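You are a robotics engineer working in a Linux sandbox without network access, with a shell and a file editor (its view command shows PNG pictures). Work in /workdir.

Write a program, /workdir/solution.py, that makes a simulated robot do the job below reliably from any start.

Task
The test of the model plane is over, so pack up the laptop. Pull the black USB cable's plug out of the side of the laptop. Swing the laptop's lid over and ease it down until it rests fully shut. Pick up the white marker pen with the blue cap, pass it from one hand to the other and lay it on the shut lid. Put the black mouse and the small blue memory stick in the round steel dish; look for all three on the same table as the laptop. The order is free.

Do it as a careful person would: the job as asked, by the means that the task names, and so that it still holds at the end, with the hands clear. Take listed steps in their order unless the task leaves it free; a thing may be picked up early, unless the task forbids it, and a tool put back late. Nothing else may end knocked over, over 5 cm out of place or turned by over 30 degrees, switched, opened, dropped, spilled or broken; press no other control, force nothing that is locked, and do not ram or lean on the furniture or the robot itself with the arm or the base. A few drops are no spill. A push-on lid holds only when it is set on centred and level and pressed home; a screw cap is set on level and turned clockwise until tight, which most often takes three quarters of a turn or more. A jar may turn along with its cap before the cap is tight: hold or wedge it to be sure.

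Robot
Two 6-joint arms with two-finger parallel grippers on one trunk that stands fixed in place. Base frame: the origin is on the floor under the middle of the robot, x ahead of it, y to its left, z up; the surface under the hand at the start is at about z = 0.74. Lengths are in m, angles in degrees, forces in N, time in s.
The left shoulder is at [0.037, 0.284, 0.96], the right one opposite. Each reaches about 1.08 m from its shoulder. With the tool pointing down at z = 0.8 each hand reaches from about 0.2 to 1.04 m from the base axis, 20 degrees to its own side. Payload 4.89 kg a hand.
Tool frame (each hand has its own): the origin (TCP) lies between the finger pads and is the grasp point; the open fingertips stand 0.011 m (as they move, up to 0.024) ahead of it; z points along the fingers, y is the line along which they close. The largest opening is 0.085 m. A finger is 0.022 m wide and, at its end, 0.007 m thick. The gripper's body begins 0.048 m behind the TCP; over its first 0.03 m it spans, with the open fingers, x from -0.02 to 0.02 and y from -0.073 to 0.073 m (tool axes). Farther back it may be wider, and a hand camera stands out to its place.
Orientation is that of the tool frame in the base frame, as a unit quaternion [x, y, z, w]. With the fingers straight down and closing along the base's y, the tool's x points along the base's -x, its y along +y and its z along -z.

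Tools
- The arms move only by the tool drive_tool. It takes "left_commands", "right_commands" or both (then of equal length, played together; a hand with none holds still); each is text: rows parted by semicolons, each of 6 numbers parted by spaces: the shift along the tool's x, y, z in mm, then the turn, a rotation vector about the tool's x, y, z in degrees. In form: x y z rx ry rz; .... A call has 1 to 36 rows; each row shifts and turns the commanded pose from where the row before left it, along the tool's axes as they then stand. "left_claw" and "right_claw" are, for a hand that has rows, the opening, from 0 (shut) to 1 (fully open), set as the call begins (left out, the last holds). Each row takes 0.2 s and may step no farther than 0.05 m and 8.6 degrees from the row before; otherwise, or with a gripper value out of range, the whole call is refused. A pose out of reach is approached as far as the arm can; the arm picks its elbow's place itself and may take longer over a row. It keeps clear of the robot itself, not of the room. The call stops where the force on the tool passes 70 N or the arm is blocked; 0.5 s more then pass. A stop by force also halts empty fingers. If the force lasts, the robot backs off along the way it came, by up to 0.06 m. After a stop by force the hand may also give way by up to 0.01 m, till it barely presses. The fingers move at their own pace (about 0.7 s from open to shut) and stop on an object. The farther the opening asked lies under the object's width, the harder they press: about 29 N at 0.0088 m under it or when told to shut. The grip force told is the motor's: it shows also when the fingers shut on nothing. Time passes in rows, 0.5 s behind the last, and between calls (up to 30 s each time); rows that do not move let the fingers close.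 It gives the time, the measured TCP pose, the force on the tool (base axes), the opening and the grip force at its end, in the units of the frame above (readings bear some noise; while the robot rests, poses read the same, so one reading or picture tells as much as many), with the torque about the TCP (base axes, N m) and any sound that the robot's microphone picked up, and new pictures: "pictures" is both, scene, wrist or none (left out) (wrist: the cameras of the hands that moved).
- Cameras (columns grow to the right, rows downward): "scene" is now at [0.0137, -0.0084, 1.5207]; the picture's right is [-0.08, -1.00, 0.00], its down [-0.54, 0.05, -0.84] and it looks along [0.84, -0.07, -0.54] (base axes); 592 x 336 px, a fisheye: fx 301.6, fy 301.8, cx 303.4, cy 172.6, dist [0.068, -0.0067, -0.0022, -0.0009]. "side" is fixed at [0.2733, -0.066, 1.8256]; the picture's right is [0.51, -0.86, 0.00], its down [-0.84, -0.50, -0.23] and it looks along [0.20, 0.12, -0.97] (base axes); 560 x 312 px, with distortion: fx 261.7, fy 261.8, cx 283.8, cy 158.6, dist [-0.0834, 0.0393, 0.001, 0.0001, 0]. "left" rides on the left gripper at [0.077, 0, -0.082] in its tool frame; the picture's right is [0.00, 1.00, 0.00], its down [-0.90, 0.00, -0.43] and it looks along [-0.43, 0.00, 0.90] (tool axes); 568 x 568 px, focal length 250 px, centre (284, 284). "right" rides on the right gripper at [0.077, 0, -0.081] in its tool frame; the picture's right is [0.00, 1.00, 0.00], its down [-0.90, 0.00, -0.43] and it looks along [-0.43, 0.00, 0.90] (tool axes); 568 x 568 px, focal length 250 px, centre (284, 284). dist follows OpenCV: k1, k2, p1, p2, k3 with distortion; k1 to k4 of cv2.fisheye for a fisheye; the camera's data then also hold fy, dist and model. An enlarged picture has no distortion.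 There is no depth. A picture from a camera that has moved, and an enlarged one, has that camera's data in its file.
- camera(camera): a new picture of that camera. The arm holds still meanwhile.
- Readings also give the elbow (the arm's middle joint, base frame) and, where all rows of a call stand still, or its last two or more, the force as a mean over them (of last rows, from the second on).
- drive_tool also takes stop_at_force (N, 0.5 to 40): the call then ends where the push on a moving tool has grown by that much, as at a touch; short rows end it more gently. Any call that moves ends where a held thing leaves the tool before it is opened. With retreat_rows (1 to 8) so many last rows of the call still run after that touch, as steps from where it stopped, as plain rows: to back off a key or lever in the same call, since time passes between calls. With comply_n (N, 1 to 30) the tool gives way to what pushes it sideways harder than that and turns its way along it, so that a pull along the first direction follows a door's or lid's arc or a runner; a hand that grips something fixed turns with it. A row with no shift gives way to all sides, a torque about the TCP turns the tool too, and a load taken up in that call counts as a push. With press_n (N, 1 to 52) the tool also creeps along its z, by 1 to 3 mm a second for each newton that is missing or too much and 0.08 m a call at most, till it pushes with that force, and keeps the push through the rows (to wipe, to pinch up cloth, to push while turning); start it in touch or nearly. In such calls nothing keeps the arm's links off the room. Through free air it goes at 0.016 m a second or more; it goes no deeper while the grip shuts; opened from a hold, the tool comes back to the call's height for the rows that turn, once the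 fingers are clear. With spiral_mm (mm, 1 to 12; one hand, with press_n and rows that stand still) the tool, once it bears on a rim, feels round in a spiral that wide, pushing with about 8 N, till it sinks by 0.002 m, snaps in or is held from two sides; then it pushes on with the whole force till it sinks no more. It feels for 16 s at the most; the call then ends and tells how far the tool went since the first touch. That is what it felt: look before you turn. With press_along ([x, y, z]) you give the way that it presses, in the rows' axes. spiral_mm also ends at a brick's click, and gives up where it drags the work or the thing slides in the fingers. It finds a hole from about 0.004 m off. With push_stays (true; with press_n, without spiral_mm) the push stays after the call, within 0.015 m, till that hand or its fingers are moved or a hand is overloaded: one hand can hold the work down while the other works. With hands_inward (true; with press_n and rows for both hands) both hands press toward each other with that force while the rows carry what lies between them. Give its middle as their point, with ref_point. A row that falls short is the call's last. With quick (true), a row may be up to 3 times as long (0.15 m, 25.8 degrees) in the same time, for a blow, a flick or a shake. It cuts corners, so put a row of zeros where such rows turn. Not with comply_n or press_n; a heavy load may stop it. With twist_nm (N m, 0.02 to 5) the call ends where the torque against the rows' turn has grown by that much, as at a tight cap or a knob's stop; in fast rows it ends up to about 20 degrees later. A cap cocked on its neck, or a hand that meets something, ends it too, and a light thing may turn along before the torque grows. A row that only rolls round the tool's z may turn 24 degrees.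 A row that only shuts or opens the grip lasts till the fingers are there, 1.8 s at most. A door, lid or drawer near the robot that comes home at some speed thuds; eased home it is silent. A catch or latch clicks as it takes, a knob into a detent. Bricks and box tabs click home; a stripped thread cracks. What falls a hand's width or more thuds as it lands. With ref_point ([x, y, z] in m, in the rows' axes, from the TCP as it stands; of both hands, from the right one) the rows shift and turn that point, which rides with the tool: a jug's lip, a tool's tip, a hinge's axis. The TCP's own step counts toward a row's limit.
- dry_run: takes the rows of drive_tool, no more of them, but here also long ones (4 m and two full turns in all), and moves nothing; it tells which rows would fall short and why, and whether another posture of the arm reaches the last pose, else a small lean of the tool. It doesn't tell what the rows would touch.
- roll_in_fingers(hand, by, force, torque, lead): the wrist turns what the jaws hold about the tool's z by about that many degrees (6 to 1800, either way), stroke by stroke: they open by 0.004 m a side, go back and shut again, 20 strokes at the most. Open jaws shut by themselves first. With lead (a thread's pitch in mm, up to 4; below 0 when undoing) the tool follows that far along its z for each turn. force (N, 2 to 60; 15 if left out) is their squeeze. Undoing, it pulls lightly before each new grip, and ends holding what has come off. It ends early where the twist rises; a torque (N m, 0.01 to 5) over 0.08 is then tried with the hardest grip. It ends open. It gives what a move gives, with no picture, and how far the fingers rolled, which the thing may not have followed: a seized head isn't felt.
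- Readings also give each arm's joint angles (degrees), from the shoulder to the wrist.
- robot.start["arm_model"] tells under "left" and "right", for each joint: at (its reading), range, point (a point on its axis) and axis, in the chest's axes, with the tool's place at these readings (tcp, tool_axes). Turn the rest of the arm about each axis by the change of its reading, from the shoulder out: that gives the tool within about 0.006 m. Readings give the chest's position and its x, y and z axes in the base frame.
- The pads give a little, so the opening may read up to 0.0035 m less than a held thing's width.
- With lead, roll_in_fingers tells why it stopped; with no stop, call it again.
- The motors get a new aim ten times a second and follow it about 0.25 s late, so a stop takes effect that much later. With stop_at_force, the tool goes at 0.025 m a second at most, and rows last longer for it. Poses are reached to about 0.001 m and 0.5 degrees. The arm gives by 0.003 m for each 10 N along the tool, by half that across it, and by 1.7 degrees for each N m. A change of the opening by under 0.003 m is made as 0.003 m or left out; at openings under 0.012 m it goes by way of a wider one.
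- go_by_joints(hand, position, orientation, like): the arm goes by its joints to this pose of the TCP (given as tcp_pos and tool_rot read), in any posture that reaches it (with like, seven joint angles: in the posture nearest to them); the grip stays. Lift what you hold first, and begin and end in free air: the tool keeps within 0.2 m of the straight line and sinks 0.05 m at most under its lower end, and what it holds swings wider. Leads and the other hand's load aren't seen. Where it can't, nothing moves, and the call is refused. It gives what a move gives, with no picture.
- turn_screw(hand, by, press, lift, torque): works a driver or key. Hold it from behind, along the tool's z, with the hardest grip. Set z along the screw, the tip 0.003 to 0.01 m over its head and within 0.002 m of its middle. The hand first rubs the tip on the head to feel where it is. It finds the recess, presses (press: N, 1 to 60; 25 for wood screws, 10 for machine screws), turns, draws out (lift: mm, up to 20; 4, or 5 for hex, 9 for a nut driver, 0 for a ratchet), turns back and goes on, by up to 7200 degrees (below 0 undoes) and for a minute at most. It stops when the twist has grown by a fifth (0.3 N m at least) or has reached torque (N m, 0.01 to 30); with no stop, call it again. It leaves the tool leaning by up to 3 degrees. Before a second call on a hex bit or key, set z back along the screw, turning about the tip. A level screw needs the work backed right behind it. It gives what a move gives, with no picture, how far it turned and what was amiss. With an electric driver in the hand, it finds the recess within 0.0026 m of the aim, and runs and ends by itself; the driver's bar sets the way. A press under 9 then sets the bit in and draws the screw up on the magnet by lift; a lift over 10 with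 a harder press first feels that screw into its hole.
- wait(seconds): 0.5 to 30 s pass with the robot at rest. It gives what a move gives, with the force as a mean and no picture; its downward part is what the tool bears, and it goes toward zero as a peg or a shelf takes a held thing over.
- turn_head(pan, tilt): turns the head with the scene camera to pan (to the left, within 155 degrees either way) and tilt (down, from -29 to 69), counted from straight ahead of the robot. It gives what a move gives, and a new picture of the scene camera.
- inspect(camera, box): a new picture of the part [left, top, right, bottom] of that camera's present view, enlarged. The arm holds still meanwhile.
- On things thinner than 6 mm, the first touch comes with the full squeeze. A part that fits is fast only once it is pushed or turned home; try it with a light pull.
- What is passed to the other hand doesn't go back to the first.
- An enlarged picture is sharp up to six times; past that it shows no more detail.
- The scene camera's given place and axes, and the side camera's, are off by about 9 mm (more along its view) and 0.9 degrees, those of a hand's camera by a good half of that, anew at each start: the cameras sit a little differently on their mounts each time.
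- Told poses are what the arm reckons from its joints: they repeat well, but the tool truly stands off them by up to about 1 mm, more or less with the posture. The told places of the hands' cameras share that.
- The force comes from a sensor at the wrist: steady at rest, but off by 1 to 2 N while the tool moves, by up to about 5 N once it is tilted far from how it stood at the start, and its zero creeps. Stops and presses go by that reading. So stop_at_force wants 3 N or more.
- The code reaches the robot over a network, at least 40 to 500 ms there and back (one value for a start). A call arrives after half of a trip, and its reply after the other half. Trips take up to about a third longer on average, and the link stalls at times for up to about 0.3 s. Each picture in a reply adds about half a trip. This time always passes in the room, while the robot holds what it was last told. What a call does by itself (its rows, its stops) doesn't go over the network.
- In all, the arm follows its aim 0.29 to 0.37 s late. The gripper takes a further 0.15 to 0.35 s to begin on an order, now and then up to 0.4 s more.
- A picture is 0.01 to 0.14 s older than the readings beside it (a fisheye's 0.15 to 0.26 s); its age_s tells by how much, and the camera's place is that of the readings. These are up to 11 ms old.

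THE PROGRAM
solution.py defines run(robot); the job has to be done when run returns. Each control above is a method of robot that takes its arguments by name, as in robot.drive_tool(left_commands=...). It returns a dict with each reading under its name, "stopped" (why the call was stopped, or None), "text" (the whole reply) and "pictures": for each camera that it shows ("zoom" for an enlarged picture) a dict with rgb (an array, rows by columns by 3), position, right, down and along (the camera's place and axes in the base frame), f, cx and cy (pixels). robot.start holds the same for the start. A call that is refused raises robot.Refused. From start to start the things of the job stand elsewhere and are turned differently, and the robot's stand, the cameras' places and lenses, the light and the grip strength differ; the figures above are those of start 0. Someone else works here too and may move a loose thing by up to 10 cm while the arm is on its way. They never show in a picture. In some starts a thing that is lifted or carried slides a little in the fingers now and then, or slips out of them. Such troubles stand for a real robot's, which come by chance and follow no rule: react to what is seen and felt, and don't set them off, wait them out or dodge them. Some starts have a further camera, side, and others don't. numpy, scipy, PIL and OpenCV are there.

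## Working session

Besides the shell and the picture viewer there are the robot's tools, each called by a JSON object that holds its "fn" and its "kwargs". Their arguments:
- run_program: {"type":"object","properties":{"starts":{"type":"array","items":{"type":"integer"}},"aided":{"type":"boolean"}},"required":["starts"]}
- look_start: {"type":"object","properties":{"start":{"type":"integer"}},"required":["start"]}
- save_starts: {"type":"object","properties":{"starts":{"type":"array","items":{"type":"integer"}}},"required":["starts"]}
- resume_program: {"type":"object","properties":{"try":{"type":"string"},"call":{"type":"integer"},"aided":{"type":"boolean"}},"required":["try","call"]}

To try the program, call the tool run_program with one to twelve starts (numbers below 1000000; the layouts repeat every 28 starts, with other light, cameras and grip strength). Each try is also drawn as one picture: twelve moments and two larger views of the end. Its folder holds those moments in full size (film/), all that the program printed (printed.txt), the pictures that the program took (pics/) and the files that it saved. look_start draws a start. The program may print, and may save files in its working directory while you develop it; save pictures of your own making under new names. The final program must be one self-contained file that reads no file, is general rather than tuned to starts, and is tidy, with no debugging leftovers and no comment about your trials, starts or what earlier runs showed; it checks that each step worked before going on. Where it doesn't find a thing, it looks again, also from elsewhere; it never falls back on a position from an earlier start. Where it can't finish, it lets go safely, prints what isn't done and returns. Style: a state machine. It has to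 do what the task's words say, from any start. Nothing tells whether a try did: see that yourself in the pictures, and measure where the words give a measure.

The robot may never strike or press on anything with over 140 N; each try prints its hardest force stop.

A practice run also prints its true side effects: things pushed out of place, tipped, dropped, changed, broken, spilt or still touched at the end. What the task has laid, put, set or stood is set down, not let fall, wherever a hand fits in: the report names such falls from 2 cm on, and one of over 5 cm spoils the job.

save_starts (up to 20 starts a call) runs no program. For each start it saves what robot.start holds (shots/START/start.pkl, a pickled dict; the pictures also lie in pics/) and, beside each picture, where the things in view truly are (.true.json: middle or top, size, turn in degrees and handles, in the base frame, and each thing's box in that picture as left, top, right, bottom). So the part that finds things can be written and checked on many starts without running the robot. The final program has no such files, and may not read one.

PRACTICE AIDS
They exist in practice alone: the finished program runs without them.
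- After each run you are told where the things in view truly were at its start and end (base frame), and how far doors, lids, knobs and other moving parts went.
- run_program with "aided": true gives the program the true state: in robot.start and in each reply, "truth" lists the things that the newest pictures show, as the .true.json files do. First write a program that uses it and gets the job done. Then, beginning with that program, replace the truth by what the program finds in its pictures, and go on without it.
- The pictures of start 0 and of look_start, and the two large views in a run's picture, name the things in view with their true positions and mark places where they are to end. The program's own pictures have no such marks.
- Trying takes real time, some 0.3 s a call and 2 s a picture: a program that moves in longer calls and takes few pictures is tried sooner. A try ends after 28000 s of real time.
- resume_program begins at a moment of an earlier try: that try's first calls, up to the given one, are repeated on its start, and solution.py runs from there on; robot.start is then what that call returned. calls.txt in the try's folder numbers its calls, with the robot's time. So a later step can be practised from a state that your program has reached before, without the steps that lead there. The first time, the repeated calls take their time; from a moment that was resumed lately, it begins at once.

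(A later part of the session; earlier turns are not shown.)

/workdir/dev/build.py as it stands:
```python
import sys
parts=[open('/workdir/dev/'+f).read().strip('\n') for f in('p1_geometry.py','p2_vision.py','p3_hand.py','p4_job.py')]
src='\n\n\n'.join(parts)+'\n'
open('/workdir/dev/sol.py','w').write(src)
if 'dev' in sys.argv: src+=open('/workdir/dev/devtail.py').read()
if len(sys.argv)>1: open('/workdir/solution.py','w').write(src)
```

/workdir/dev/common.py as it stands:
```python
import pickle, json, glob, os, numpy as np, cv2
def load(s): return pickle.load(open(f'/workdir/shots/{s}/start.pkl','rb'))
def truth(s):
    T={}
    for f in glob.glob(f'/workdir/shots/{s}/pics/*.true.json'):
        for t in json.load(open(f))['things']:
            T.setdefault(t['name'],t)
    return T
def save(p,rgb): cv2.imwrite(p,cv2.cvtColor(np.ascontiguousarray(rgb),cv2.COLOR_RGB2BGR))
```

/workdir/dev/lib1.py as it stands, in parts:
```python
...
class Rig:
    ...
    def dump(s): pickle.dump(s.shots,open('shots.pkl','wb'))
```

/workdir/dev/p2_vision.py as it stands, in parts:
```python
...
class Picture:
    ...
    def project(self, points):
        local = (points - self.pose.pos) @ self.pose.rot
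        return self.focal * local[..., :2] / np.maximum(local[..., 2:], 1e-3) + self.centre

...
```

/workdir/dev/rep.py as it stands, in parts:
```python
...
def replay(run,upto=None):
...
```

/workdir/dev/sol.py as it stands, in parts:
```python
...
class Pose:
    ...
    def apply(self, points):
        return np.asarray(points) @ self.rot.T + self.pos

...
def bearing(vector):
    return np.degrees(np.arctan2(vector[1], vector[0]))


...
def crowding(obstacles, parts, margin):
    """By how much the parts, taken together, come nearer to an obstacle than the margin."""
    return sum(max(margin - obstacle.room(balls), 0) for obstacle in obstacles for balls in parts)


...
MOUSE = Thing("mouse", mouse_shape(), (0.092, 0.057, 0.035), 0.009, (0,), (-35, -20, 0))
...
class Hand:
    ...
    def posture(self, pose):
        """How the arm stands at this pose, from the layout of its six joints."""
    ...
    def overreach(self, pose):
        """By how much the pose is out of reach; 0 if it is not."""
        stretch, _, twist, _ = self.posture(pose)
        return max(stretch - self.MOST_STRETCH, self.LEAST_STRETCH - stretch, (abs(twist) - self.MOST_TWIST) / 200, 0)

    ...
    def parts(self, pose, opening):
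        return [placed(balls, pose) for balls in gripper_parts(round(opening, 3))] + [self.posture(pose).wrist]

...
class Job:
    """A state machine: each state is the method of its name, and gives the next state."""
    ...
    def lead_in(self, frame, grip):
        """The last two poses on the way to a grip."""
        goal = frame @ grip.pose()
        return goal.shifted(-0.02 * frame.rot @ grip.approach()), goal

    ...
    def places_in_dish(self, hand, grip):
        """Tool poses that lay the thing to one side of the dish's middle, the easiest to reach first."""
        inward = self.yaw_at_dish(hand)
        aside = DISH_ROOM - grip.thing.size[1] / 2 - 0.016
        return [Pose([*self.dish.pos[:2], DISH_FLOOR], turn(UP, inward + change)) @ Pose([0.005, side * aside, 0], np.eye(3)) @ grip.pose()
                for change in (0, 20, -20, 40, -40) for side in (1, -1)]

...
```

```bash
cd /workdir/dev; cat p4_job.py
```

```text
# ---------------------------------------------------------------- the job

class State(Enum):
    CHOOSE = auto()
    SHUT_LID = auto()
    SEARCH = auto()
    SURVEY = auto()
    SCOUT_DISH = auto()
    GRASP = auto()
    PULL = auto()
    LIFT = auto()
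    STOW = auto()
    HAND_OVER = auto()
    LAY = auto()
    VERIFY = auto()
    RECOVER = auto()
    REVIEW = auto()
    DONE = auto()


LID = "lid"
CHORES = {LID: "shut the lid", STICK: "put the memory stick in the dish", MOUSE: "put the mouse in the dish",
          PLUG: "pull out the plug", MARKER: "pass the marker and lay it on the lid"}
ATTEMPTS = 7
LOOKOUTS = [(0, -0.3), (0.35, -0.15), (0, 0.3), (0.35, 0.25), (0, 0), (0.25, -0.5), (0.25, 0.55), (0, -0.6), (0, 0.6)]


class Job:
    """A state machine: each state is the method of its name, and gives the next state."""

    def __init__(self, robot):
        readings = dict(robot.start)
        self.refused = robot.Refused
        self.left, self.right = Hand(robot, "left", readings), Hand(robot, "right", readings)
        self.left.other, self.right.other = self.right, self.left
        self.todo, self.given_up, self.attempts = list(CHORES), [], Counter()
        self.chore = self.hand = self.seen = None       # what is being done, by which hand, and where the thing lies
        self.laptop = self.dish = None
        self.surroundings, self.way_to_dish = [], []    # obstacles round the thing, and between lid and dish
        self.hands, self.last_seen = {}, {}             # for each thing: the hand that deals with it, and its last place
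        self.false_leads, self.failed_grips, self.handled = [], [], set()
        self.stowed = {}                                # how things lie in the dish
        self.marker_passed = False
        self.reviews = self.failed_recoveries = 0

    def run(self):
        state = State.CHOOSE
        while state is not State.DONE:
            try:
                state = getattr(self, state.name.lower())()
            except (Setback, self.refused) as setback:
                print(f"{state.name}: {setback}")
                self.failed_recoveries += state is State.RECOVER
                state = State.RECOVER if self.failed_recoveries < 6 else State.DONE
        undone = [CHORES[chore] for chore in self.given_up + self.todo]
        print("Not done: " + "; ".join(undone) + "." if undone else "The laptop is packed up.")

    # States that steer

    def choose(self):
        if not self.todo or LID in self.given_up:
            return State.REVIEW
        self.chore = self.todo[0]
        self.attempts[self.chore] += 1
        if self.attempts[self.chore] > ATTEMPTS:
            self.given_up.append(self.todo.pop(0))
            return State.CHOOSE
        return State.SHUT_LID if self.chore is LID else State.SEARCH

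    def verify(self):
        if not self.is_done(self.chore):
            raise Setback(f"the pictures do not confirm the chore '{CHORES[self.chore]}'")
        self.todo.remove(self.chore)
        return State.CHOOSE

    def recover(self):
        """Draw empty fingers off, put back what is still held, and start the chore afresh."""
        for hand in sorted((self.left, self.right), key=lambda hand: hand.load is not None):
            hand.aim = hand.pose
            if hand.load:
                self.last_seen[hand.load.grip.thing] = hand.pose.pos
                hand.set_opening(0)
                if hand.holds(hand.load.grip.thing):
                    self.put_back(hand)
                hand.load = None
            if hand.pose.pos[2] < FREE_HEIGHT - 0.03:
                hand.let_go(unit(UP - hand.pose.rot[:, 2]))
            hand.park()
        return State.CHOOSE

    def review(self):
        """Look over what has been done once more, take up what no longer holds, and draw the hands clear."""
        self.reviews += 1
        if self.reviews <= 3 and LID not in self.given_up:
            self.todo = [chore for chore in CHORES if chore not in self.given_up and not self.is_done(chore)]
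            if self.todo:
                return State.CHOOSE
        self.left.park()
        self.right.park()
        return State.DONE

    # States that do the work

    def shut_lid(self):
        """Reach behind the lid with shut fingers, swing it over, and feel it come to rest."""
        self.laptop, lid_angle = self.find_laptop()
        hand = self.hand_at(self.laptop.pos)

        def fingers_on_lid(angle):
            tips = turn([0, 1, 0], angle) @ [0.02 - LID_LENGTH, 0, 0.005] + [0.011 * min(1, angle / 10), 0, 0]
            return self.laptop @ Pose(HINGE + tips + tip_lead(0) * UP, tool_axes())

        sweep = [fingers_on_lid(angle) for angle in (*range(lid_angle + 20, 12, -4), 12, 9, 7, 5, 4)]
        hand.other.park()
        hand.move(hand.aim.at_height(max(hand.aim.pos[2], 1.08)), sweep[0].at_height(1.08), opening=0)
        hand.move(*sweep, tolerance=0.01)
        hand.feel(sweep[-1].shifted(-0.025 * UP), force=6)
        gap = hand.pose.pos[2] - tip_lead(0) - LID_TOP
        hand.move(hand.aim.shifted(0.05 * UP), step=0.02)
        if abs(gap) > 0.003:
            raise Setback(f"the fingers came to rest {1000 * gap:.0f} mm above a shut lid's height")
        return State.VERIFY

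    def scout_dish(self):
        """Find the dish, and what stands between it and the laptop."""
        for picture, spot in self.look_around(self.last_seen.get(DISH)):
            dish = DISH.find([picture], spot, 0.28)
            if dish:
                middle = (dish.pos + self.laptop.pos) / 2
                self.way_to_dish = [HeightMap(self.hand.survey(middle), middle).obstacles()]
                self.dish, self.last_seen[DISH] = dish, dish.pos
                return State.GRASP
        raise Setback("the dish is nowhere to be seen")

    def search(self):
        """Look for the thing from one lookout after another, till a sighting is convincing."""
        thing, leads = self.chore, []

        def promise(seen):
            return seen.score - 0.1 * sum(apart(seen.pos, pos) < 0.03 for chore, pos in self.false_leads if chore is thing)

        if thing in self.handled and thing is not MARKER and self.is_done(thing):
            return State.VERIFY
        if thing is PLUG:
            self.laptop = self.shut_laptop() or self.laptop
        for picture, spot in self.look_around(self.last_seen.get(thing)):
            leads += self.sightings(thing, [picture], spot, 0.28)
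            if leads and max(map(promise, leads)) > thing.shape.least + 0.08:
                break
        if not leads:
            raise Setback(f"the {thing.name} is nowhere to be seen")
        self.seen = max(leads, key=promise)
        self.hand = self.hands.get(thing) or self.hand_at(self.seen.pos)
        return State.SURVEY

    def survey(self):
        """Measure where the thing lies and what stands round it."""
        thing, lead = self.chore, self.seen.pos
        pictures = self.hand.survey(lead)
        sightings = self.sightings(thing, pictures, lead, 0.12)
        if not sightings:
            self.false_leads.append((thing, lead))
            raise Setback(f"a closer look shows no {thing.name}")
        best = sightings[0]
        support = self.support_at(best.pos)
        self.seen = Sighting(best.at_height(best.pos[2] if best.pos[2] > support + 0.006 else support).pos, best.yaw, best.score)
        self.surroundings = [HeightMap(pictures, lead).obstacles(self.seen, thing.size)]
        self.hands[thing], self.last_seen[thing] = self.hand, best.pos
        return State.SCOUT_DISH if thing in (STICK, MOUSE) and not self.dish else State.GRASP

    def grasp(self):
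        thing, hand, seen = self.chore, self.hand, self.seen
        flips = [Pose(np.zeros(3), turn(UP, yaw)) for yaw in ((0,) if thing is PLUG else (0, 180))]
        flip, grip = min(itertools.product(flips, thing.grips), key=lambda way: self.grip_cost(seen @ way[0], way[1]))
        hand.travel(self.lead_in(seen @ flip, grip)[0].shifted(0.04 * UP), grip.opening)

        now = thing.shape.refine([hand.look()], np.append(seen.pos, seen.yaw))
        if now.score < 0.7 * seen.score or apart(now.pos, seen.pos) > 0.007 or abs(now.yaw - seen.yaw) > 8:
            raise Setback(f"the {thing.name} no longer lies where it was")
        lead_in = self.lead_in(now @ flip, grip)
        if hand.feel(*lead_in) < 0.004:
            hand.set_opening(0)
            if hand.holds(thing):
                hand.load = Load(grip, lead_in[-1])
                self.handled.add(thing)
                return State.PULL if thing is PLUG else State.LIFT
        self.failed_grips.append(grip)
        raise Setback(f"the fingers did not get hold of the {thing.name}")

    def pull(self):
        """One hand holds the laptop down while the other draws the plug straight out and lays it on the table."""
        hand, helper = self.hand, self.hand.other
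        hand.load = None
        spot = self.laptop @ Pose([0.03, 0.06 * helper.side, LID_TOP - TABLE + tip_lead(0)], tool_axes(90 * hand.side))
        helper.travel(spot.shifted(0.015 * UP), 0)
        helper.feel(spot.shifted(-0.004 * UP))
        helper.drive([helper.aim] * 5, press_n=12, push_stays=True)
        hand.feel(hand.aim.shifted(-0.03 * self.seen.rot[:, 0]), force=40)
        helper.aim = helper.pose
        helper.park()
        hand.let_go()
        return State.VERIFY

    def lift(self):
        """Raise the thing a little, draw it out from under or beside anything, and bring it over the lid."""
        hand, grip = self.hand, self.hand.load.grip
        raised = hand.aim.shifted(0.012 * UP)

        def cost(shift):
            on_the_way = max(crowding(self.surroundings, hand.parts(raised.shifted(share * shift), hand.opening), 0.006)
                             for share in (0.33, 0.67, 1))
            return on_the_way + crowding(self.surroundings, [hand.load_balls(raised.shifted(shift))], 0.005) + 0.03 * np.linalg.norm(shift)

        shift = min((length * heading(yaw) for length in (0, 0.01, 0.02, 0.035, 0.05) for yaw in range(0, 360, 30)), key=cost)
        hand.move(raised, raised.shifted(shift), step=0.008)
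        over_lid = self.laptop.apply([0, 0 if grip.thing is MARKER else 0.07 * hand.side, 0])
        middle = (hand.aim @ grip.pose().inverse()).pos
        self.carry(hand, hand.aim.shifted(over_lid - middle), LID_TOP, self.surroundings)
        if grip.thing is not MARKER:
            return State.STOW
        return State.LAY if self.marker_passed else State.HAND_OVER

    def stow(self):
        """Carry the thing over the dish, see that the dish is still there, and set the thing down in it."""
        hand = self.hand
        for _ in range(4):
            goal = self.place_in_dish(hand)
            self.carry(hand, goal, DISH_RIM, self.way_to_dish)
            dish = DISH.find([hand.look()], self.dish.pos, 0.14)
            if not dish:
                hand.move(hand.within_reach(hand.aim.shifted(0.12 * UP)), step=0.025)
                dish = DISH.find([hand.look()], self.dish.pos, 0.25)
            if not dish:
                break
            shift, self.dish, self.last_seen[DISH] = apart(dish.pos, self.dish.pos), dish, dish.pos
            if shift < 0.006:
                self.set_down(hand, self.place_in_dish(hand))
                return State.VERIFY
        self.dish = None
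        raise Setback("the dish is not where it was")

    def hand_over(self):
        """Low over the lid, one hand holds the marker out aslant; the other looks at it and takes the free end."""
        giver, taker = self.hand, self.hand.other
        held = giver.load.grip
        shown = Pose([*self.laptop.pos[:2], LID_TOP + 0.036], np.eye(3))
        slant = Pose([0, 0, 0.009], turn([1, 0, 0], -45 * giver.side - held.roll)) @ Pose([0, 0, -0.009], np.eye(3))
        giver.move(shown @ slant @ held.pose(), step=0.02)

        def offer(frame, grip):
            return frame @ Pose([0, 0, 0.009], turn([1, 0, 0], 45 * giver.side)) @ Pose([0, 0, -0.009], np.eye(3)) @ grip.pose()

        def backed_off(pose, distance):
            return pose.shifted(distance * unit(UP + [0, taker.side, 0]))

        def choose_grip(frame):
            obstacle = Body(np.vstack(giver.parts(giver.pose, giver.opening)))
            grips = [Grip(MARKER, along, pitch, 0, 0.04, abs(along) + 0.001 * abs(pitch))
                     for along in np.arange(-0.055, 0.056, 0.005) for pitch in (0, -15, 15)]
            return min(grips, key=lambda grip: grip.dislike + 20 * crowding([obstacle], taker.parts(offer(frame, grip), 0.04), 0.018))

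        taker.travel(backed_off(offer(shown, choose_grip(shown)), 0.08), FULL_OPENING)
        plane = shown @ Pose([0, 0, 0.009], turn([1, 0, 0], 45 * giver.side))
        seen = MARKER.shape.find([taker.look()], (0, 0), 0.08, (-0.009,), [*range(-40, 41, 5), *range(140, 221, 5)], plane, 0.1)
        if seen:
            askew = Pose([*seen.pos[:2], 0], turn(UP, (seen.yaw + 90) % 180 - 90))
            shown = plane @ askew @ plane.inverse() @ shown
        grip = choose_grip(shown)
        goal = offer(shown, grip)
        taker.move(backed_off(goal, 0.08), backed_off(goal, 0.03), opening=grip.opening)
        if taker.feel(goal) > 0.005:
            raise Setback("the other hand was held up on its way to the marker")
        taker.set_opening(0)
        if not (taker.holds(MARKER) and giver.holds(MARKER)):
            raise Setback("the hands did not both get hold of the marker")
        taker.load = Load(grip, self.place_on_lid(grip))
        self.hand = self.hands[MARKER] = taker
        self.marker_passed = True
        giver.let_go(-giver.pose.rot[:, 2])
        giver.park()
        return State.LAY

    def lay(self):
        hand = self.hand
        goal = self.place_on_lid(hand.load.grip)
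        hand.move(goal.shifted(0.025 * UP), step=0.02)
        self.set_down(hand, goal)
        return State.VERIFY

    # Looking

    def hand_at(self, point):
        return self.left if point[1] > 0 else self.right

    def look_around(self, first):
        """Pictures of the table, each with the spot that it is of, beginning with a likely one."""
        spots = [self.laptop.pos + [x, y, 0] for x, y in LOOKOUTS]
        for spot in spots if first is None else [first] + spots:
            yield self.hand_at(spot).look_at(spot), spot

    def find_laptop(self):
        """The laptop and its lid's angle, seen from high above."""
        for spot in ((0.5, 0.1), (0.5, -0.15), (0.5, 0.35), (0.7, 0.1)):
            hand = self.hand_at(spot)
            hand.other.move(hand.other.aim.at_height(max(hand.other.aim.pos[2], 1.08)), tolerance=0.03)
            picture = hand.look_at(spot, (-0.12, 0, 0.52))
            for angle, shape in {**OPEN_LAPTOPS, 0: SHUT_LAPTOP}.items():
                laptop = shape.find([picture], spot, 0.25)
                if laptop:
                    return laptop, angle
        if self.laptop:
            return self.laptop, 110
        raise Setback("the laptop is nowhere to be seen")

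    def shut_laptop(self):
        return SHUT_LAPTOP.find([self.hand_at(self.laptop.pos).look_at(self.laptop.pos)], self.laptop.pos, 0.15)

    def on_lid(self, point):
        return (np.abs(self.laptop.inverse().apply(point)[:2]) < LAPTOP_HALF).all()

    def in_dish(self, point):
        return self.dish is not None and apart(point, self.dish.pos) < DISH_ROOM

    def support_at(self, point):
        return LID_TOP if self.on_lid(point) else DISH_FLOOR if self.in_dish(point) else TABLE

    def in_socket(self, plug):
        """Whether this plug points into a side of the laptop and is not yet clear of it."""
        local = self.laptop.inverse() @ plug
        gap = abs(local.pos[1]) - LAPTOP_HALF[1] - PLUG_LENGTH / 2
        return abs(local.pos[0]) < LAPTOP_HALF[0] and -0.012 < gap < 0.016 and -np.sign(local.pos[1]) * local.rot[1, 0] > 0.95

    def sightings(self, thing, pictures, around, reach):
        """Where the thing may be, the likeliest place first."""
        if thing is PLUG:
            middles = [(self.laptop.apply([0, side * (LAPTOP_HALF[1] + 0.01), 0]), self.laptop.yaw - 90 * side) for side in (1, -1)]
            return [seen for middle, yaw in middles if apart(middle, around) < reach + LAPTOP_HALF[0]
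                    for seen in PLUG.shape.find_all(pictures, middle, LAPTOP_HALF[0], yaws=[yaw]) if self.in_socket(seen)]
        found = thing.shape.find_all(pictures, around, reach, (TABLE, LID_TOP))
        if thing is STICK:
            caps = [marker.apply([0.043, 0, 0]) for marker in MARKER.shape.find_all(pictures, around, reach + 0.03)]
            found = [seen for seen in found if all(apart(seen.pos, cap) > 0.025 for cap in caps)]
        return found

    def is_done(self, chore):
        """Whether the pictures show the chore's outcome; a second view is taken before the answer is no."""
        if chore is LID:
            laptop = self.shut_laptop()
            self.laptop = laptop or self.laptop
            return laptop is not None
        check = {PLUG: self.plug_is_out, MARKER: self.marker_is_on_lid}.get(chore, self.is_in_dish)
        hand = self.hands[chore]
        return any(check(chore, hand, np.array([-0.06, aside * hand.side, 0.31])) for aside in (0.0, 0.1))

    def plug_is_out(self, plug, hand, offset):
        picture = hand.look_at(self.last_seen[plug], offset)
        self.laptop = SHUT_LAPTOP.find([picture], self.laptop.pos, 0.12) or self.laptop
        return not self.sightings(plug, [picture], self.last_seen[plug], 0.05)

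    def marker_is_on_lid(self, marker, hand, offset):
        seen = marker.shape.find([hand.look_at(self.laptop.pos, offset)], self.laptop.pos, 0.2, (LID_TOP,))
        return self.marker_passed and seen and all(self.on_lid(seen.apply([end, 0, 0])) for end in (-0.06, 0.06))

    def is_in_dish(self, thing, hand, offset):
        picture = hand.look_at(self.last_seen[DISH], offset, self.yaw_at_dish(hand))
        self.dish = DISH.find([picture], self.last_seen[DISH], 0.2) or self.dish
        seen = self.dish and thing.shape.find([picture], self.dish.pos, DISH_ROOM, (DISH_FLOOR,), leniency=0.15)
        if seen and self.in_dish(seen.pos):
            self.stowed[thing] = self.dish.inverse() @ seen
            return True
        return False

    # Planning and handling

    def lead_in(self, frame, grip):
        """The last two poses on the way to a grip."""
        goal = frame @ grip.pose()
        return goal.shifted(-0.02 * frame.rot @ grip.approach()), goal

    def grip_cost(self, frame, grip):
        hand, poses = self.hand, self.lead_in(frame, grip)
        goals = self.places_in_dish(hand, grip) if grip.thing in (STICK, MOUSE) else [self.place_on_lid(grip)]
        cost = grip.dislike + 100 * hand.overreach(poses[-1]) + 30 * min(map(hand.overreach, goals))
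        cost += 0.0003 * abs(hand.posture(poses[-1]).twist - hand.posture(goals[0]).twist)
        cost += 0.1 * sum((grip.along == failed.along) + (grip.pitch == failed.pitch)
                          for failed in self.failed_grips if failed.thing is grip.thing)
        return cost + 100 * max(crowding(self.surroundings, hand.parts(pose, grip.opening), 0.006) for pose in poses)

    def yaw_at_dish(self, hand):
        """The yaw, with the camera on the far side, at which the arm reaches farthest toward the dish."""
        return bearing(hand.shoulder - self.last_seen[DISH]) - 16 * hand.side

    def places_in_dish(self, hand, grip):
        """Tool poses that lay the thing to one side of the dish's middle, the easiest to reach first."""
        inward = self.yaw_at_dish(hand)
        aside = DISH_ROOM - grip.thing.size[1] / 2 - 0.016
        return [Pose([*self.dish.pos[:2], DISH_FLOOR], turn(UP, inward + change)) @ Pose([0.005, side * aside, 0], np.eye(3)) @ grip.pose()
                for change in (0, 20, -20, 40, -40) for side in (1, -1)]

    def place_in_dish(self, hand):
        others = [Body(placed(thing.balls, self.dish @ pose)) for thing, pose in self.stowed.items() if thing is not hand.load.grip.thing]
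        return min(self.places_in_dish(hand, hand.load.grip), key=lambda goal: round(
            10 * hand.overreach(goal) + crowding(others, [hand.load_balls(goal), hand.parts(goal, hand.opening)[0]], 0), 2))

    def place_on_lid(self, grip):
        return self.laptop.at_height(LID_TOP) @ grip._replace(roll=0).pose()

    def carry(self, hand, goal, floor, obstacles):
        """Take the load to above the goal, 2 cm over the floor or as much higher as the obstacles ask."""
        for height in np.arange(floor + 0.02 + hand.load.grip.pose().pos[2], FREE_HEIGHT, 0.005):
            start, end = hand.aim.at_height(height), hand.within_reach(goal.at_height(height))
            if not any(crowding(obstacles, hand.parts(pose, hand.opening) + [hand.load_balls(pose)], 0.012)
                       for pose in hand.way(start, end, 0.01)[2:]):
                break
        hand.move(start, end, step=0.025)

    def set_down(self, hand, goal):
        """Lower the load till it is felt to rest, and let go of it."""
        hand.feel(goal.shifted(0.025 * UP), goal.shifted(-0.005 * UP))
        if hand.pose.pos[2] - goal.pos[2] > 0.02:
            raise Setback("the thing met something on its way down")
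        self.last_seen[hand.load.grip.thing] = goal.pos
        hand.let_go()

    def put_back(self, hand):
        origin = hand.load.origin
        try:
            self.carry(hand, origin, DISH_RIM, self.surroundings + self.way_to_dish)
        finally:
            self.last_seen[hand.load.grip.thing] = hand.pose.pos
            hand.feel(hand.aim.at_height(TABLE))
            hand.let_go()


def run(robot):
    Job(robot).run()
```

```bash
cd /workdir/dev; cat rep.py; cat devtail.py; cat n.sh; ls /workdir; ls /workdir/runs 2>/dev/null
```

```text
from common import *
import sys,time
from sol import *
def getlog(run):
    L=pickle.load(open(glob.glob(f'/workdir/runs/{run}*/log.pkl')[0],'rb'))
    for n,k,r in L[1:]:
        for p in r['pictures'].values(): p['rgb']=cv2.imdecode(p['rgb'],1)
    return L
class Done(BaseException): pass
class Fake:
    class Refused(Exception): pass
    def __init__(s,L,upto=None): s.L=L; s.i=0; s.start=L[0][2]; s.upto=upto or len(L)-1
    def __getattr__(s,name):
        def call(**k):
            if s.i>=s.upto: raise Done
            s.i+=1; n,_,r=s.L[s.i]
            assert n==name,(s.i,n,name)
            return r
        return call
def replay(run,upto=None):
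    f=Fake(getlog(run),upto); job=Job(f); pics={}
    look=Hand.look
    def spy(h): p=look(h); pics[f.i]=p; return p
    Hand.look=spy
    try: job.run()
    except Done: pass
    finally: Hand.look=look
    return job,pics
def outline(p):
    im=np.uint8((p.rgb/255)**0.6*255); c,_=cv2.findContours(p.clear,cv2.RETR_LIST,cv2.CHAIN_APPROX_NONE); cv2.drawContours(im,c,-1,(255,0,0)); return im
def classes(p):
    k=lambda n:p.colours[n][...,0][...,None]
    return np.uint8(np.clip(k('wood')*[200,160,0]+k('blue')*[0,0,255]+k('dark')*[120,0,0]+k('grey')*[0,110,0]+k('white')*[255,145,255],0,255))
def show(H): return cv2.applyColorMap(np.uint8(np.clip((H-0.74)/0.16,0,1)*255),cv2.COLORMAP_TURBO)[...,::-1]
def overlay(p,shape,pose,k=3,half=110,frame=BASE):
    im=cv2.resize(outline(p),None,fx=k,fy=k,interpolation=cv2.INTER_CUBIC)
    for (kind,w,pts),c in zip(shape.parts,[(0,255,0),(0,255,255),(255,0,0),(255,255,0),(255,0,255),(0,0,255)]):
        for q in p.project(frame.apply(pose.apply(pts))): cv2.circle(im,(int(q[0]*k+k/2),int(q[1]*k+k/2)),1,c,-1)
    c=p.project(frame.apply(pose.pos)).clip(half,568-half).astype(int)
    return im[(c[1]-half)*k:(c[1]+half)*k,(c[0]-half)*k:(c[0]+half)*k]


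# ---- dev only
import pickle, time, traceback
class Spy:
    def __init__(s, robot): s.r=robot; s.start=robot.start; s.Refused=robot.Refused; s.log=[('start',{},robot.start)]; s.notes=[]
    def __getattr__(s, name):
        def call(**k):
            rep=getattr(s.r,name)(**k); keep=dict(rep)
            keep['pictures']={c:{**p,'rgb':cv2.imencode('.png',p['rgb'])[1]} for c,p in (rep.get('pictures') or {}).items()}
            s.log.append((name,k,keep))
            heard=[l for l in rep['text'].split('\n') if 'heard' in l]
            if heard: s.notes.append('   %d %s'%(len(s.log)-1,heard))
            if name=='drive_tool':
                h='left' if 'left_commands' in k else 'right'
                s.notes.append('   %d %s t%.0f p%s F%s w%.4f %s %s'%(len(s.log)-1,h[0],rep['t'],rep[h+'_tcp_pos'],rep[h+'_ft_force'],rep[h+'_gripper_width'],'G' if 'stop_at_force' in k else '',(rep['stopped'] or '')[:160]))
            return rep
        return call
def run(robot):
    spy=Spy(robot); job=Job(spy); line=[]
    def wrap(name):
        f=getattr(job,name)
        def g():
            spy.notes.append('%s call %d'%(name,len(spy.log)-1))
            try: return f()
            except Setback as e: spy.notes.append('  SETBACK %s'%e); raise
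            finally:
                if name in('search','survey') and job.seen: spy.notes.append('  seen %s %s %.0f s%.2f'%(job.chore.name,np.round(job.seen.pos,4),job.seen.yaw,job.seen.score))
                if name=='grasp' and job.hand.load: spy.notes.append('  grip %s'%(job.hand.load.grip[1:],))
                if name in('verify','stow','scout_dish'): spy.notes.append('  laptop %s %.1f s%.2f dish %s'%(np.round(job.laptop.pos,4),job.laptop.yaw,job.laptop.score,job.dish and np.round(job.dish.pos,4)))
        setattr(job,name,g)
    for st in State:
        if st is not State.DONE: wrap(st.name.lower())
    try: job.run()
    finally:
        pickle.dump(spy.log,open('log.pkl','wb')); open('notes.txt','w').write('\n'.join(spy.notes)+'\n')
#!/bin/bash
# notes of a run, brief
grep -v "^   [0-9]* [lr] .*w0.08[45][0-9]  $" /workdir/runs/$1*/notes.txt | grep -v "^choose\|laptop \[" | sed 's/stopped in row \([0-9]*\) ([a-z]* hand): the force on the tool changed.*/touch/' | cut -c1-190
dev
pics
runs
shots
solution.py
start0
003_start10
004_start10
005_start26
005_start8
006_start0
007_start59
007_start64
007_start66
```

```bash
cd /workdir/dev; python3 build.py; cat > t8.py <<'E'
from rep import *
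import sol
orig=Job.grip_cost
rec=[]
def gc(s,frame,grip):
    c=orig(s,frame,grip)
    if grip.thing is MOUSE:
        hand=s.hand; poses=s.lead_in(frame,grip); goals=s.places_in_dish(hand,grip)
        print(round(bearing(frame.rot[:,0])),grip[1:3],'cost %.3f'%c,'over %.4f'%hand.overreach(poses[-1]),'stretch %.3f twist %.0f'%(hand.posture(poses[-1]).stretch,hand.posture(poses[-1]).twist),'goal over %.4f'%min(map(hand.overreach,goals)),'goal twist %.0f'%hand.posture(goals[0]).twist,'crowd',[round(crowding(s.surroundings,[b],0.006),4) for b in hand.parts(poses[-1],grip.opening)], np.round(frame.pos,3))
        rec.append(1)
        if len(rec)==6: raise Done
    return c
Job.grip_cost=gc
for r in sys.argv[1:]:
    rec.clear(); print(r); replay(r)
E
time python3 t8.py 007_start66 007_start59; ./n.sh 007_start66 | head -120
```

```text
007_start66
68 (0, -35) cost 0.059 over 0.0000 stretch 0.428 twist 41 goal over 0.0000 goal twist -155 crowd [0, 0, 0, 0, 0] [ 0.436 -0.238  0.74 ]
68 (0, -20) cost 0.121 over 0.0000 stretch 0.372 twist 50 goal over 0.0000 goal twist -154 crowd [0, 0, 0, 0, 0] [ 0.436 -0.238  0.74 ]
68 (0, 0) cost 0.641 over 0.0000 stretch 0.299 twist 61 goal over 0.0145 goal twist -155 crowd [0, 0, 0, 0, 0] [ 0.436 -0.238  0.74 ]
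-112 (0, -35) cost 2.233 over 0.0222 stretch 0.198 twist -98 goal over 0.0000 goal twist -155 crowd [0, 0, 0, 0, 0] [ 0.436 -0.238  0.74 ]
-112 (0, -20) cost 0.074 over 0.0000 stretch 0.235 twist -108 goal over 0.0000 goal twist -154 crowd [0, 0, 0, 0, 0] [ 0.436 -0.238  0.74 ]
-112 (0, 0) cost 0.587 over 0.0000 stretch 0.299 twist -119 goal over 0.0145 goal twist -155 crowd [0, 0, 0, 0, 0] [ 0.436 -0.238  0.74 ]
007_start59
68 (0, -35) cost 0.058 over 0.0000 stretch 0.499 twist 38 goal over 0.0000 goal twist -155 crowd [0, 0, 0, 0, 0] [ 0.487 -0.191  0.74 ]
68 (0, -20) cost 0.120 over 0.0000 stretch 0.442 twist 47 goal over 0.0000 goal twist -154 crowd [0, 0, 0, 0, 0] [ 0.487 -0.191  0.74 ]
68 (0, 0) cost 1.143 over 0.0000 stretch 0.368 twist 56 goal over 0.0313 goal twist -155 crowd [0, 0, 0, 0, 0] [ 0.487 -0.191  0.74 ]
-112 (0, -35) cost 0.014 over 0.0000 stretch 0.264 twist -109 goal over 0.0000 goal twist -155 crowd [0, 0, 0, 0, 0] [ 0.487 -0.191  0.74 ]
-112 (0, -20) cost 0.072 over 0.0000 stretch 0.302 twist -115 goal over 0.0000 goal twist -154 crowd [0, 0, 0, 0, 0] [ 0.487 -0.191  0.74 ]
-112 (0, 0) cost 1.089 over 0.0000 stretch 0.368 twist -124 goal over 0.0313 goal twist -155 crowd [0, 0, 0, 0, 0] [ 0.487 -0.191  0.74 ]
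shut_lid call 0
   5 l t10 p[0.6996, 0.0879, 1.0797] F[0.4, 0.1, -0.3] w0.0000  
   6 l t18 p[0.3765, 0.0465, 0.8107] F[0.3, 0.3, 0.0] w0.0000  
   7 l t19 p[0.3721, 0.0455, 0.801] F[-0.1, 0.1, 1.1] w0.0000  
   8 l t21 p[0.3719, 0.0451, 0.786] F[0.2, 0.1, 0.8] w0.0000 G touch
   9 l t23 p[0.372, 0.0462, 0.8359] F[0.1, 0.5, -0.5] w0.0000  
verify call 9
   10 l t24 p[0.3725, 0.0461, 0.9603] F[-0.6, 0.1, -0.7] w0.0000  
search call 12
  seen memory stick [ 0.3959 -0.3439  0.74  ] 90 s0.95
survey call 15
  seen memory stick [ 0.3999 -0.3382  0.74  ] 90 s0.94
scout_dish call 33
grasp call 55
   56 r t102 p[0.3992, -0.3446, 0.8281] F[0.6, -0.5, 0.9] w0.0324  
   58 r t107 p[0.3997, -0.3496, 0.7678] F[0.6, -0.3, 0.9] w0.0324 G 
   59 r t109 p[0.3996, -0.3496, 0.7678] F[0.7, -0.6, 1.0] w0.0179  
  grip (0, -35, 0, 0.032, 0.0)
lift call 59
   60 r t110 p[0.3994, -0.3494, 0.7801] F[0.8, -0.2, 0.1] w0.0179  
   61 r t114 p[0.4645, -0.0194, 0.8149] F[0.6, -0.5, 0.5] w0.0179  
stow call 61
   62 r t119 p[0.9706, -0.1509, 0.8298] F[1.1, -0.7, -0.9] w0.0179  
   64 r t124 p[0.9684, -0.1497, 0.7841] F[0.8, -1.1, 0.5] w0.0179 G touch
   65 r t125 p[0.9685, -0.1497, 0.7841] F[1.5, -1.1, -0.5] w0.0269  
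   66 r t127 p[0.9684, -0.1496, 0.8332] F[1.6, -1.2, -0.8] w0.0269  
verify call 66
   67 r t129 p[0.9684, -0.1498, 0.9593] F[1.6, -1.2, -0.7] w0.0269  
search call 69
  seen mouse [ 0.4361 -0.2374  0.74  ] 68 s0.92
survey call 71
  seen mouse [ 0.4361 -0.2379  0.74  ] 68 s0.92
grasp call 89
   90 r t170 p[0.4379, -0.2335, 0.8236] F[-0.4, 0.9, -0.7] w0.0753  
   92 r t175 p[0.4393, -0.2298, 0.7642] F[-0.1, 0.4, -0.5] w0.0753 G 
   93 r t177 p[0.4394, -0.2298, 0.7644] F[-0.1, 0.3, -0.4] w0.0550  
  grip (0, -35, 0, 0.075, 0.0)
lift call 93
   94 r t179 p[0.4395, -0.2299, 0.7762] F[-0.5, 0.6, -1.7] w0.0542  
   95 r t181 p[0.4516, -0.1317, 0.8068] F[-0.3, 0.2, -0.4] w0.0000  stopped in row 7 (right hand): the held thing left the tool; the commanded pose is now the measured one
  SETBACK the mouse slipped out of the right hand
recover call 95
   96 r t182 p[0.4518, -0.1321, 0.8066] F[-0.6, 0.5, -0.4] w0.0000  
   97 r t183 p[0.4518, -0.1321, 0.8066] F[-0.7, 0.2, -0.3] w0.0101  
   98 r t185 p[0.4575, -0.1181, 0.8541] F[-1.0, 1.0, -1.1] w0.0101  
   99 r t186 p[0.4571, -0.118, 0.9595] F[-0.3, 1.0, -0.8] w0.0101  
search call 100
  seen mouse [ 0.4216 -0.1957  0.74  ] 51 s0.91
survey call 106
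  seen mouse [ 0.4226 -0.195   0.74  ] 52 s0.92
grasp call 124
   125 r t235 p[0.4255, -0.1913, 0.8241] F[-0.5, 0.6, 0.0] w0.0753  
   127 r t240 p[0.427, -0.1889, 0.7651] F[-0.6, 0.9, -0.4] w0.0753 G 
   128 r t242 p[0.4273, -0.1882, 0.7666] F[-1.1, 0.1, 5.9] w0.0538  
  grip (0, -35, 0, 0.075, 0.0)
lift call 128
   129 r t244 p[0.4275, -0.1885, 0.7774] F[-0.6, 1.1, 0.1] w0.0476  
   130 r t247 p[0.4673, -0.009, 0.8064] F[-0.8, 0.2, -1.2] w0.0445  
stow call 130
   131 r t254 p[0.9428, -0.1051, 0.8268] F[1.4, -1.5, -1.7] w0.0445  
   133 r t257 p[0.9416, -0.1079, 0.7973] F[1.2, -1.0, -0.9] w0.0445 G touch
   134 r t259 p[0.9416, -0.1079, 0.7974] F[1.8, -0.9, -0.8] w0.0647  
   135 r t260 p[0.9418, -0.1075, 0.8482] F[1.2, -0.6, -1.1] w0.0647  
verify call 135
   136 r t262 p[0.9416, -0.1076, 0.9601] F[1.9, -1.4, -0.9] w0.0647  
search call 138
  seen plug [ 0.5472 -0.0996  0.74  ] 98 s0.95
survey call 144
  seen plug [ 0.5453 -0.1014  0.74  ] 97 s0.96
grasp call 162
   163 r t311 p[0.5455, -0.1082, 0.826] F[0.2, 0.1, -0.4] w0.0296  
   165 r t316 p[0.5456, -0.1089, 0.7651] F[0.0, -0.6, 0.2] w0.0296 G 
   166 r t318 p[0.5459, -0.109, 0.7653] F[1.4, -0.5, 0.0] w0.0160  
  grip (-0.007, 0, 0, 0.03, 0.008)
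pull call 166
   167 l t322 p[0.4739, 0.1189, 0.8025] F[0.1, -0.3, 0.2] w0.0000  
   168 l t324 p[0.4742, 0.1193, 0.7861] F[0.9, -0.6, 0.1] w0.0000 G touch
   169 l t326 p[0.4742, 0.1193, 0.786] F[-3.1, 0.8, 13.6] w0.0000  
   170 ['heard: pop']
   170 r t328 p[0.5491, -0.1386, 0.7656] F[0.0, 0.0, -0.5] w0.0160 G 
   171 l t330 p[0.4742, 0.1194, 0.9553] F[-0.1, 0.2, 0.3] w0.0000  
   173 r t335 p[0.5493, -0.1383, 0.7654] F[0.0, 0.0, -0.3] w0.0250  
   174 r t337 p[0.5493, -0.1383, 0.8152] F[0.0, -0.2, -0.4] w0.0250  
verify call 174
   175 r t338 p[0.5494, -0.1388, 0.9599] F[-0.1, -0.3, -0.7] w0.0250  
search call 177
  seen marker [0.4485 0.4327 0.74  ] 265 s0.88
survey call 184
  seen marker [0.4525 0.4359 0.74  ] 265 s0.92
grasp call 202
   203 l t398 p[0.469, 0.447, 0.8272] F[-0.8, -0.7, 0.8] w0.0277  
   205 l t403 p[0.4624, 0.4479, 0.7697] F[1.3, -1.1, 0.4] w0.0277 G 
   206 l t404 p[0.4623, 0.4478, 0.7698] F[0.8, -1.1, -0.1] w0.0168  
  grip (0.012, 0, 22, 0.0278, 0.272)
lift call 206
   207 l t406 p[0.4716, 0.447, 0.7814] F[-0.2, -1.5, 0.4] w0.0168  
   208 l t408 p[0.4708, 0.4048, 0.8717] F[0.5, -0.3, 0.7] w0.0000  stopped in row 6 (left hand): the held thing left the tool; the commanded pose is now the measured one
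  SETBACK the marker slipped out of the left hand
recover call 208
   209 l t408 p[0.4708, 0.4049, 0.8717] F[0.5, -0.6, 0.2] w0.0000  
   210 l t410 p[0.4708, 0.405, 0.8717] F[0.4, -0.4, 0.4] w0.0101  
   211 l t412 p[0.4804, 0.404, 0.9209] F[-0.3, -0.8, 0.1] w0.0101  
   212 l t413 p[0.4806, 0.4039, 0.9606] F[-0.1, -0.5, -0.4] w0.0101  
search call 213
  seen marker [0.4777 0.4418 0.74  ] 282 s0.89
survey call 215
  seen marker [0.4777 0.442  0.74  ] 282 s0.92
grasp call 233
   234 l t453 p[0.498, 0.4237, 0.8295] F[1.2, -1.6, 1.3] w0.0277  
   236 l t458 p[0.491, 0.4238, 0.771] F[0.6, -1.0, 0.8] w0.0277 G 
   237 l t460 p[0.4911, 0.4238, 0.7715] F[0.7, -1.7, 2.6] w0.0172  
  grip (-0.025, -15, 22, 0.0278, 0.28)
lift call 237
   238 l t461 p[0.4909, 0.4238, 0.783] F[1.3, -1.3, 0.5] w0.0172  
   239 l t466 p[0.4677, 0.0366, 0.8734] F[1.0, -1.3, 0.8] w0.0172  
hand_over call 239
   240 l t470 p[0.4326, 0.0734, 0.8241] F[0.7, -1.3, 1.3] w0.0172  
   243 r t477 p[0.4879, 0.0244, 0.8425] F[0.7, -0.7, 0.4] w0.0406  
   244 r t480 p[0.4879, 0.0449, 0.8213] F[0.9, -0.5, 0.9] w0.0406 G 
   245 r t481 p[0.4881, 0.0442, 0.8209] F[0.8, -3.8, 0.7] w0.0172  
real	0m48.926s
user	0m48.774s
sys	0m4.814s
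```

```bash
cd /workdir/dev; for r in 007_start59 007_start64 006_start0; do echo $r; ./n.sh $r | grep -A22 "seen mouse" | sed -n '3,17p'; done; ls ../runs/007_start66 ../runs/007_start66/film; cat ../runs/007_start66/printed.txt | head -50; python3 - <<'E'
import json,glob
for f in sorted(glob.glob('/workdir/shots/10/pics/*right.true.json')+glob.glob('/workdir/shots/10/pics/*scene.true.json')):
    for t in json.load(open(f)):
        if 'mouse' in json.dumps(t): print(f,t)
E
```

```text
007_start59
  seen mouse [ 0.4867 -0.1911  0.74  ] 68 s0.94
grasp call 89
   90 r t178 p[0.4843, -0.1944, 0.8242] F[0.1, -0.6, 0.5] w0.0752  
   92 r t183 p[0.4841, -0.1959, 0.7644] F[0.1, 0.1, 0.6] w0.0752 G 
   93 r t185 p[0.485, -0.1958, 0.7649] F[0.3, -0.2, 0.3] w0.0564  
  grip (0, -35, 0, 0.075, 0.0)
lift call 93
   94 r t187 p[0.485, -0.1961, 0.7762] F[-0.3, -0.9, -1.1] w0.0564  
   95 r t190 p[0.4915, 0.0491, 0.8067] F[0.0, -0.8, -0.8] w0.0568  
stow call 95
   96 r t195 p[0.9429, -0.0591, 0.8405] F[0.6, -0.4, -0.6] w0.0568  
   98 r t201 p[0.9422, -0.0588, 0.7799] F[1.0, -0.4, 1.4] w0.0568 G touch
   99 r t202 p[0.9422, -0.0588, 0.7798] F[1.0, -1.0, 0.5] w0.0664  
   100 r t204 p[0.9422, -0.059, 0.8295] F[0.8, -0.4, -0.4] w0.0664  
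verify call 100
007_start64
  seen mouse [ 0.486  -0.1898  0.74  ] 68 s0.93
grasp call 90
   91 r t171 p[0.4842, -0.193, 0.8242] F[0.0, 0.7, -1.0] w0.0752  
   93 r t176 p[0.4852, -0.1964, 0.7654] F[-0.7, 0.4, -1.3] w0.0752 G 
   94 r t179 p[0.4851, -0.1965, 0.7657] F[-0.8, 1.1, 1.6] w0.0564  
  grip (0, -35, 0, 0.075, 0.0)
lift call 94
   95 r t180 p[0.4847, -0.1965, 0.7772] F[-0.8, 0.7, -2.8] w0.0564  
   96 r t183 p[0.5486, 0.0272, 0.807] F[-1.1, 0.6, -2.4] w0.0564  
stow call 96
   97 r t191 p[0.8924, -0.0438, 0.8647] F[-0.4, 1.1, -1.0] w0.0564  
   98 r t194 p[1.0178, -0.0699, 0.8654] F[-2.0, 0.9, 0.0] w0.0564  
   100 r t202 p[1.0273, -0.0655, 0.7805] F[-0.4, 0.5, 1.0] w0.0564 G touch
   101 r t203 p[1.0272, -0.0655, 0.7804] F[-0.9, 0.5, 0.4] w0.0653  
   102 r t205 p[1.0272, -0.0656, 0.83] F[-1.1, 0.3, 0.6] w0.0653  
006_start0
  seen mouse [ 0.4367 -0.191   0.74  ] 68 s0.93
grasp call 89
   90 r t176 p[0.4389, -0.1844, 0.8259] F[1.3, -0.6, 1.8] w0.0751  
   92 r t181 p[0.4398, -0.1817, 0.7667] F[1.1, -0.6, 2.0] w0.0751 G 
   93 r t183 p[0.4401, -0.1819, 0.7675] F[1.0, 0.1, 5.0] w0.0537  
  grip (0, -35, 0, 0.075, 0.0)
lift call 93
   94 r t185 p[0.4402, -0.1822, 0.779] F[0.5, 0.0, 4.4] w0.0445  
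   95 r t189 p[0.4815, 0.0385, 0.8092] F[1.2, -0.6, 1.2] w0.0445  
stow call 95
   96 r t196 p[0.8905, -0.0601, 0.8326] F[-0.8, -0.1, -1.1] w0.0445  
   98 r t201 p[0.8907, -0.0609, 0.7933] F[-0.6, 0.0, -1.0] w0.0445 G touch
   99 r t202 p[0.8906, -0.0609, 0.7942] F[-0.9, 0.2, -0.2] w0.0530  
   100 r t204 p[0.8907, -0.061, 0.8437] F[-0.5, -0.1, -0.9] w0.0530  
verify call 100
../runs/007_start66:
calls.txt
film
film.png
log.pkl
notes.txt
pics
printed.txt
solution.py

../runs/007_start66/film:
00_0s.png
01_24s.png
02_49s.png
03_83s.png
04_119s.png
05_145s.png
06_195s.png
07_235s.png
08_311s.png
09_368s.png
10_480s.png
11_533s.png
LIFT: the mouse slipped out of the right hand
LIFT: the marker slipped out of the left hand
The laptop is packed up.
```

```bash
cd /workdir/dev; cat > t9.py <<'E'
from rep import *
job,P=replay('007_start66',92)
pickle.dump((job.seen,{k:v for k,v in P.items() if k>=72}),open('/tmp/m66.pkl','wb'))
E
python3 t9.py; cat > t10.py <<'E'
from rep import *
seen,P=pickle.load(open('/tmp/m66.pkl','rb'))
ims=[]
for k,p in P.items():
    y,x=np.mgrid[-45:45:0.25,-70:70:0.25]*1e-3
    w=seen.apply(np.dstack([x,-y,np.full(x.shape,0.009)]))
    im=cv2.remap(np.uint8((p.rgb/255)**0.45*255),np.float32(p.project(w)),None,cv2.INTER_CUBIC)
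    cv2.line(im,(280,0),(280,360),(255,0,0)); 
    t=np.linspace(0,2*np.pi,200); ex=0.046*np.sign(np.cos(t))*abs(np.cos(t))**0.8; ey=0.028*np.sign(np.sin(t))*abs(np.sin(t))**0.8
    for a,b in zip(ex,ey): cv2.circle(im,(int(280+a*4000),int(180+b*4000)),1,(0,255,0),-1)
    cv2.putText(im,str(k),(5,20),0,0.7,(255,255,0)); ims.append(im)
ims=[ims[i] for i in (0,3,4,5,8,9)]
cv2.imwrite('v/m.png',np.vstack([np.hstack(ims[:2]),np.hstack(ims[2:4]),np.hstack(ims[4:])])[...,::-1])
E
python3 t10.py
```

```text
(no output)
```

View /workdir/dev/v/m.png

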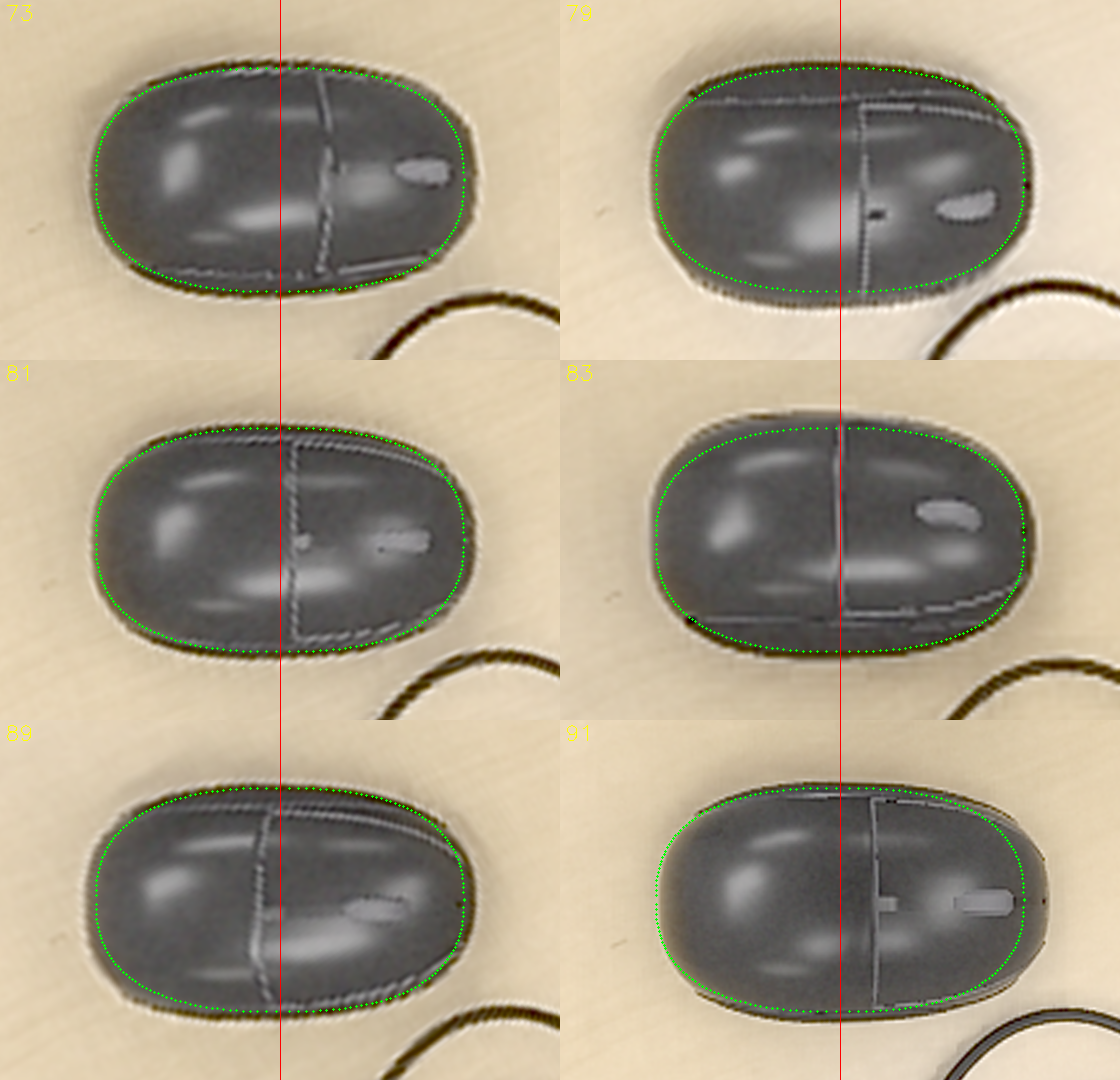

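```bash
cd /workdir; cat > solution.py <<'E'
import numpy as np
from scipy.spatial.transform import Rotation
def run(robot):
    r=robot.start; R=Rotation.from_quat(r['right_tool_rot']).as_matrix(); h=np.array([np.cos(np.radians(68)),np.sin(np.radians(68)),0])
    def go(d,claw):
        v=R.T@d*1000
        return robot.drive_tool(right_commands='%.2f %.2f %.2f 0 0 0'%tuple(v),right_claw=claw)
    def show(tag,r): print(tag,r['right_tcp_pos'],r['right_gripper_width'],r['right_ft_force'],r['right_grip_force'])
    show('start',r)
    go(-0.016*h,0.88)
    for k in range(6):
        show('close %d'%(-16+4*k),go(np.zeros(3),0))
        show('  lift',go(np.array([0,0,0.008]),0))
        show('  down',go(np.array([0,0,-0.008]),0))
        go(np.zeros(3),0.88); go(0.004*h,0.88)
E
```

```text
(no output)
```

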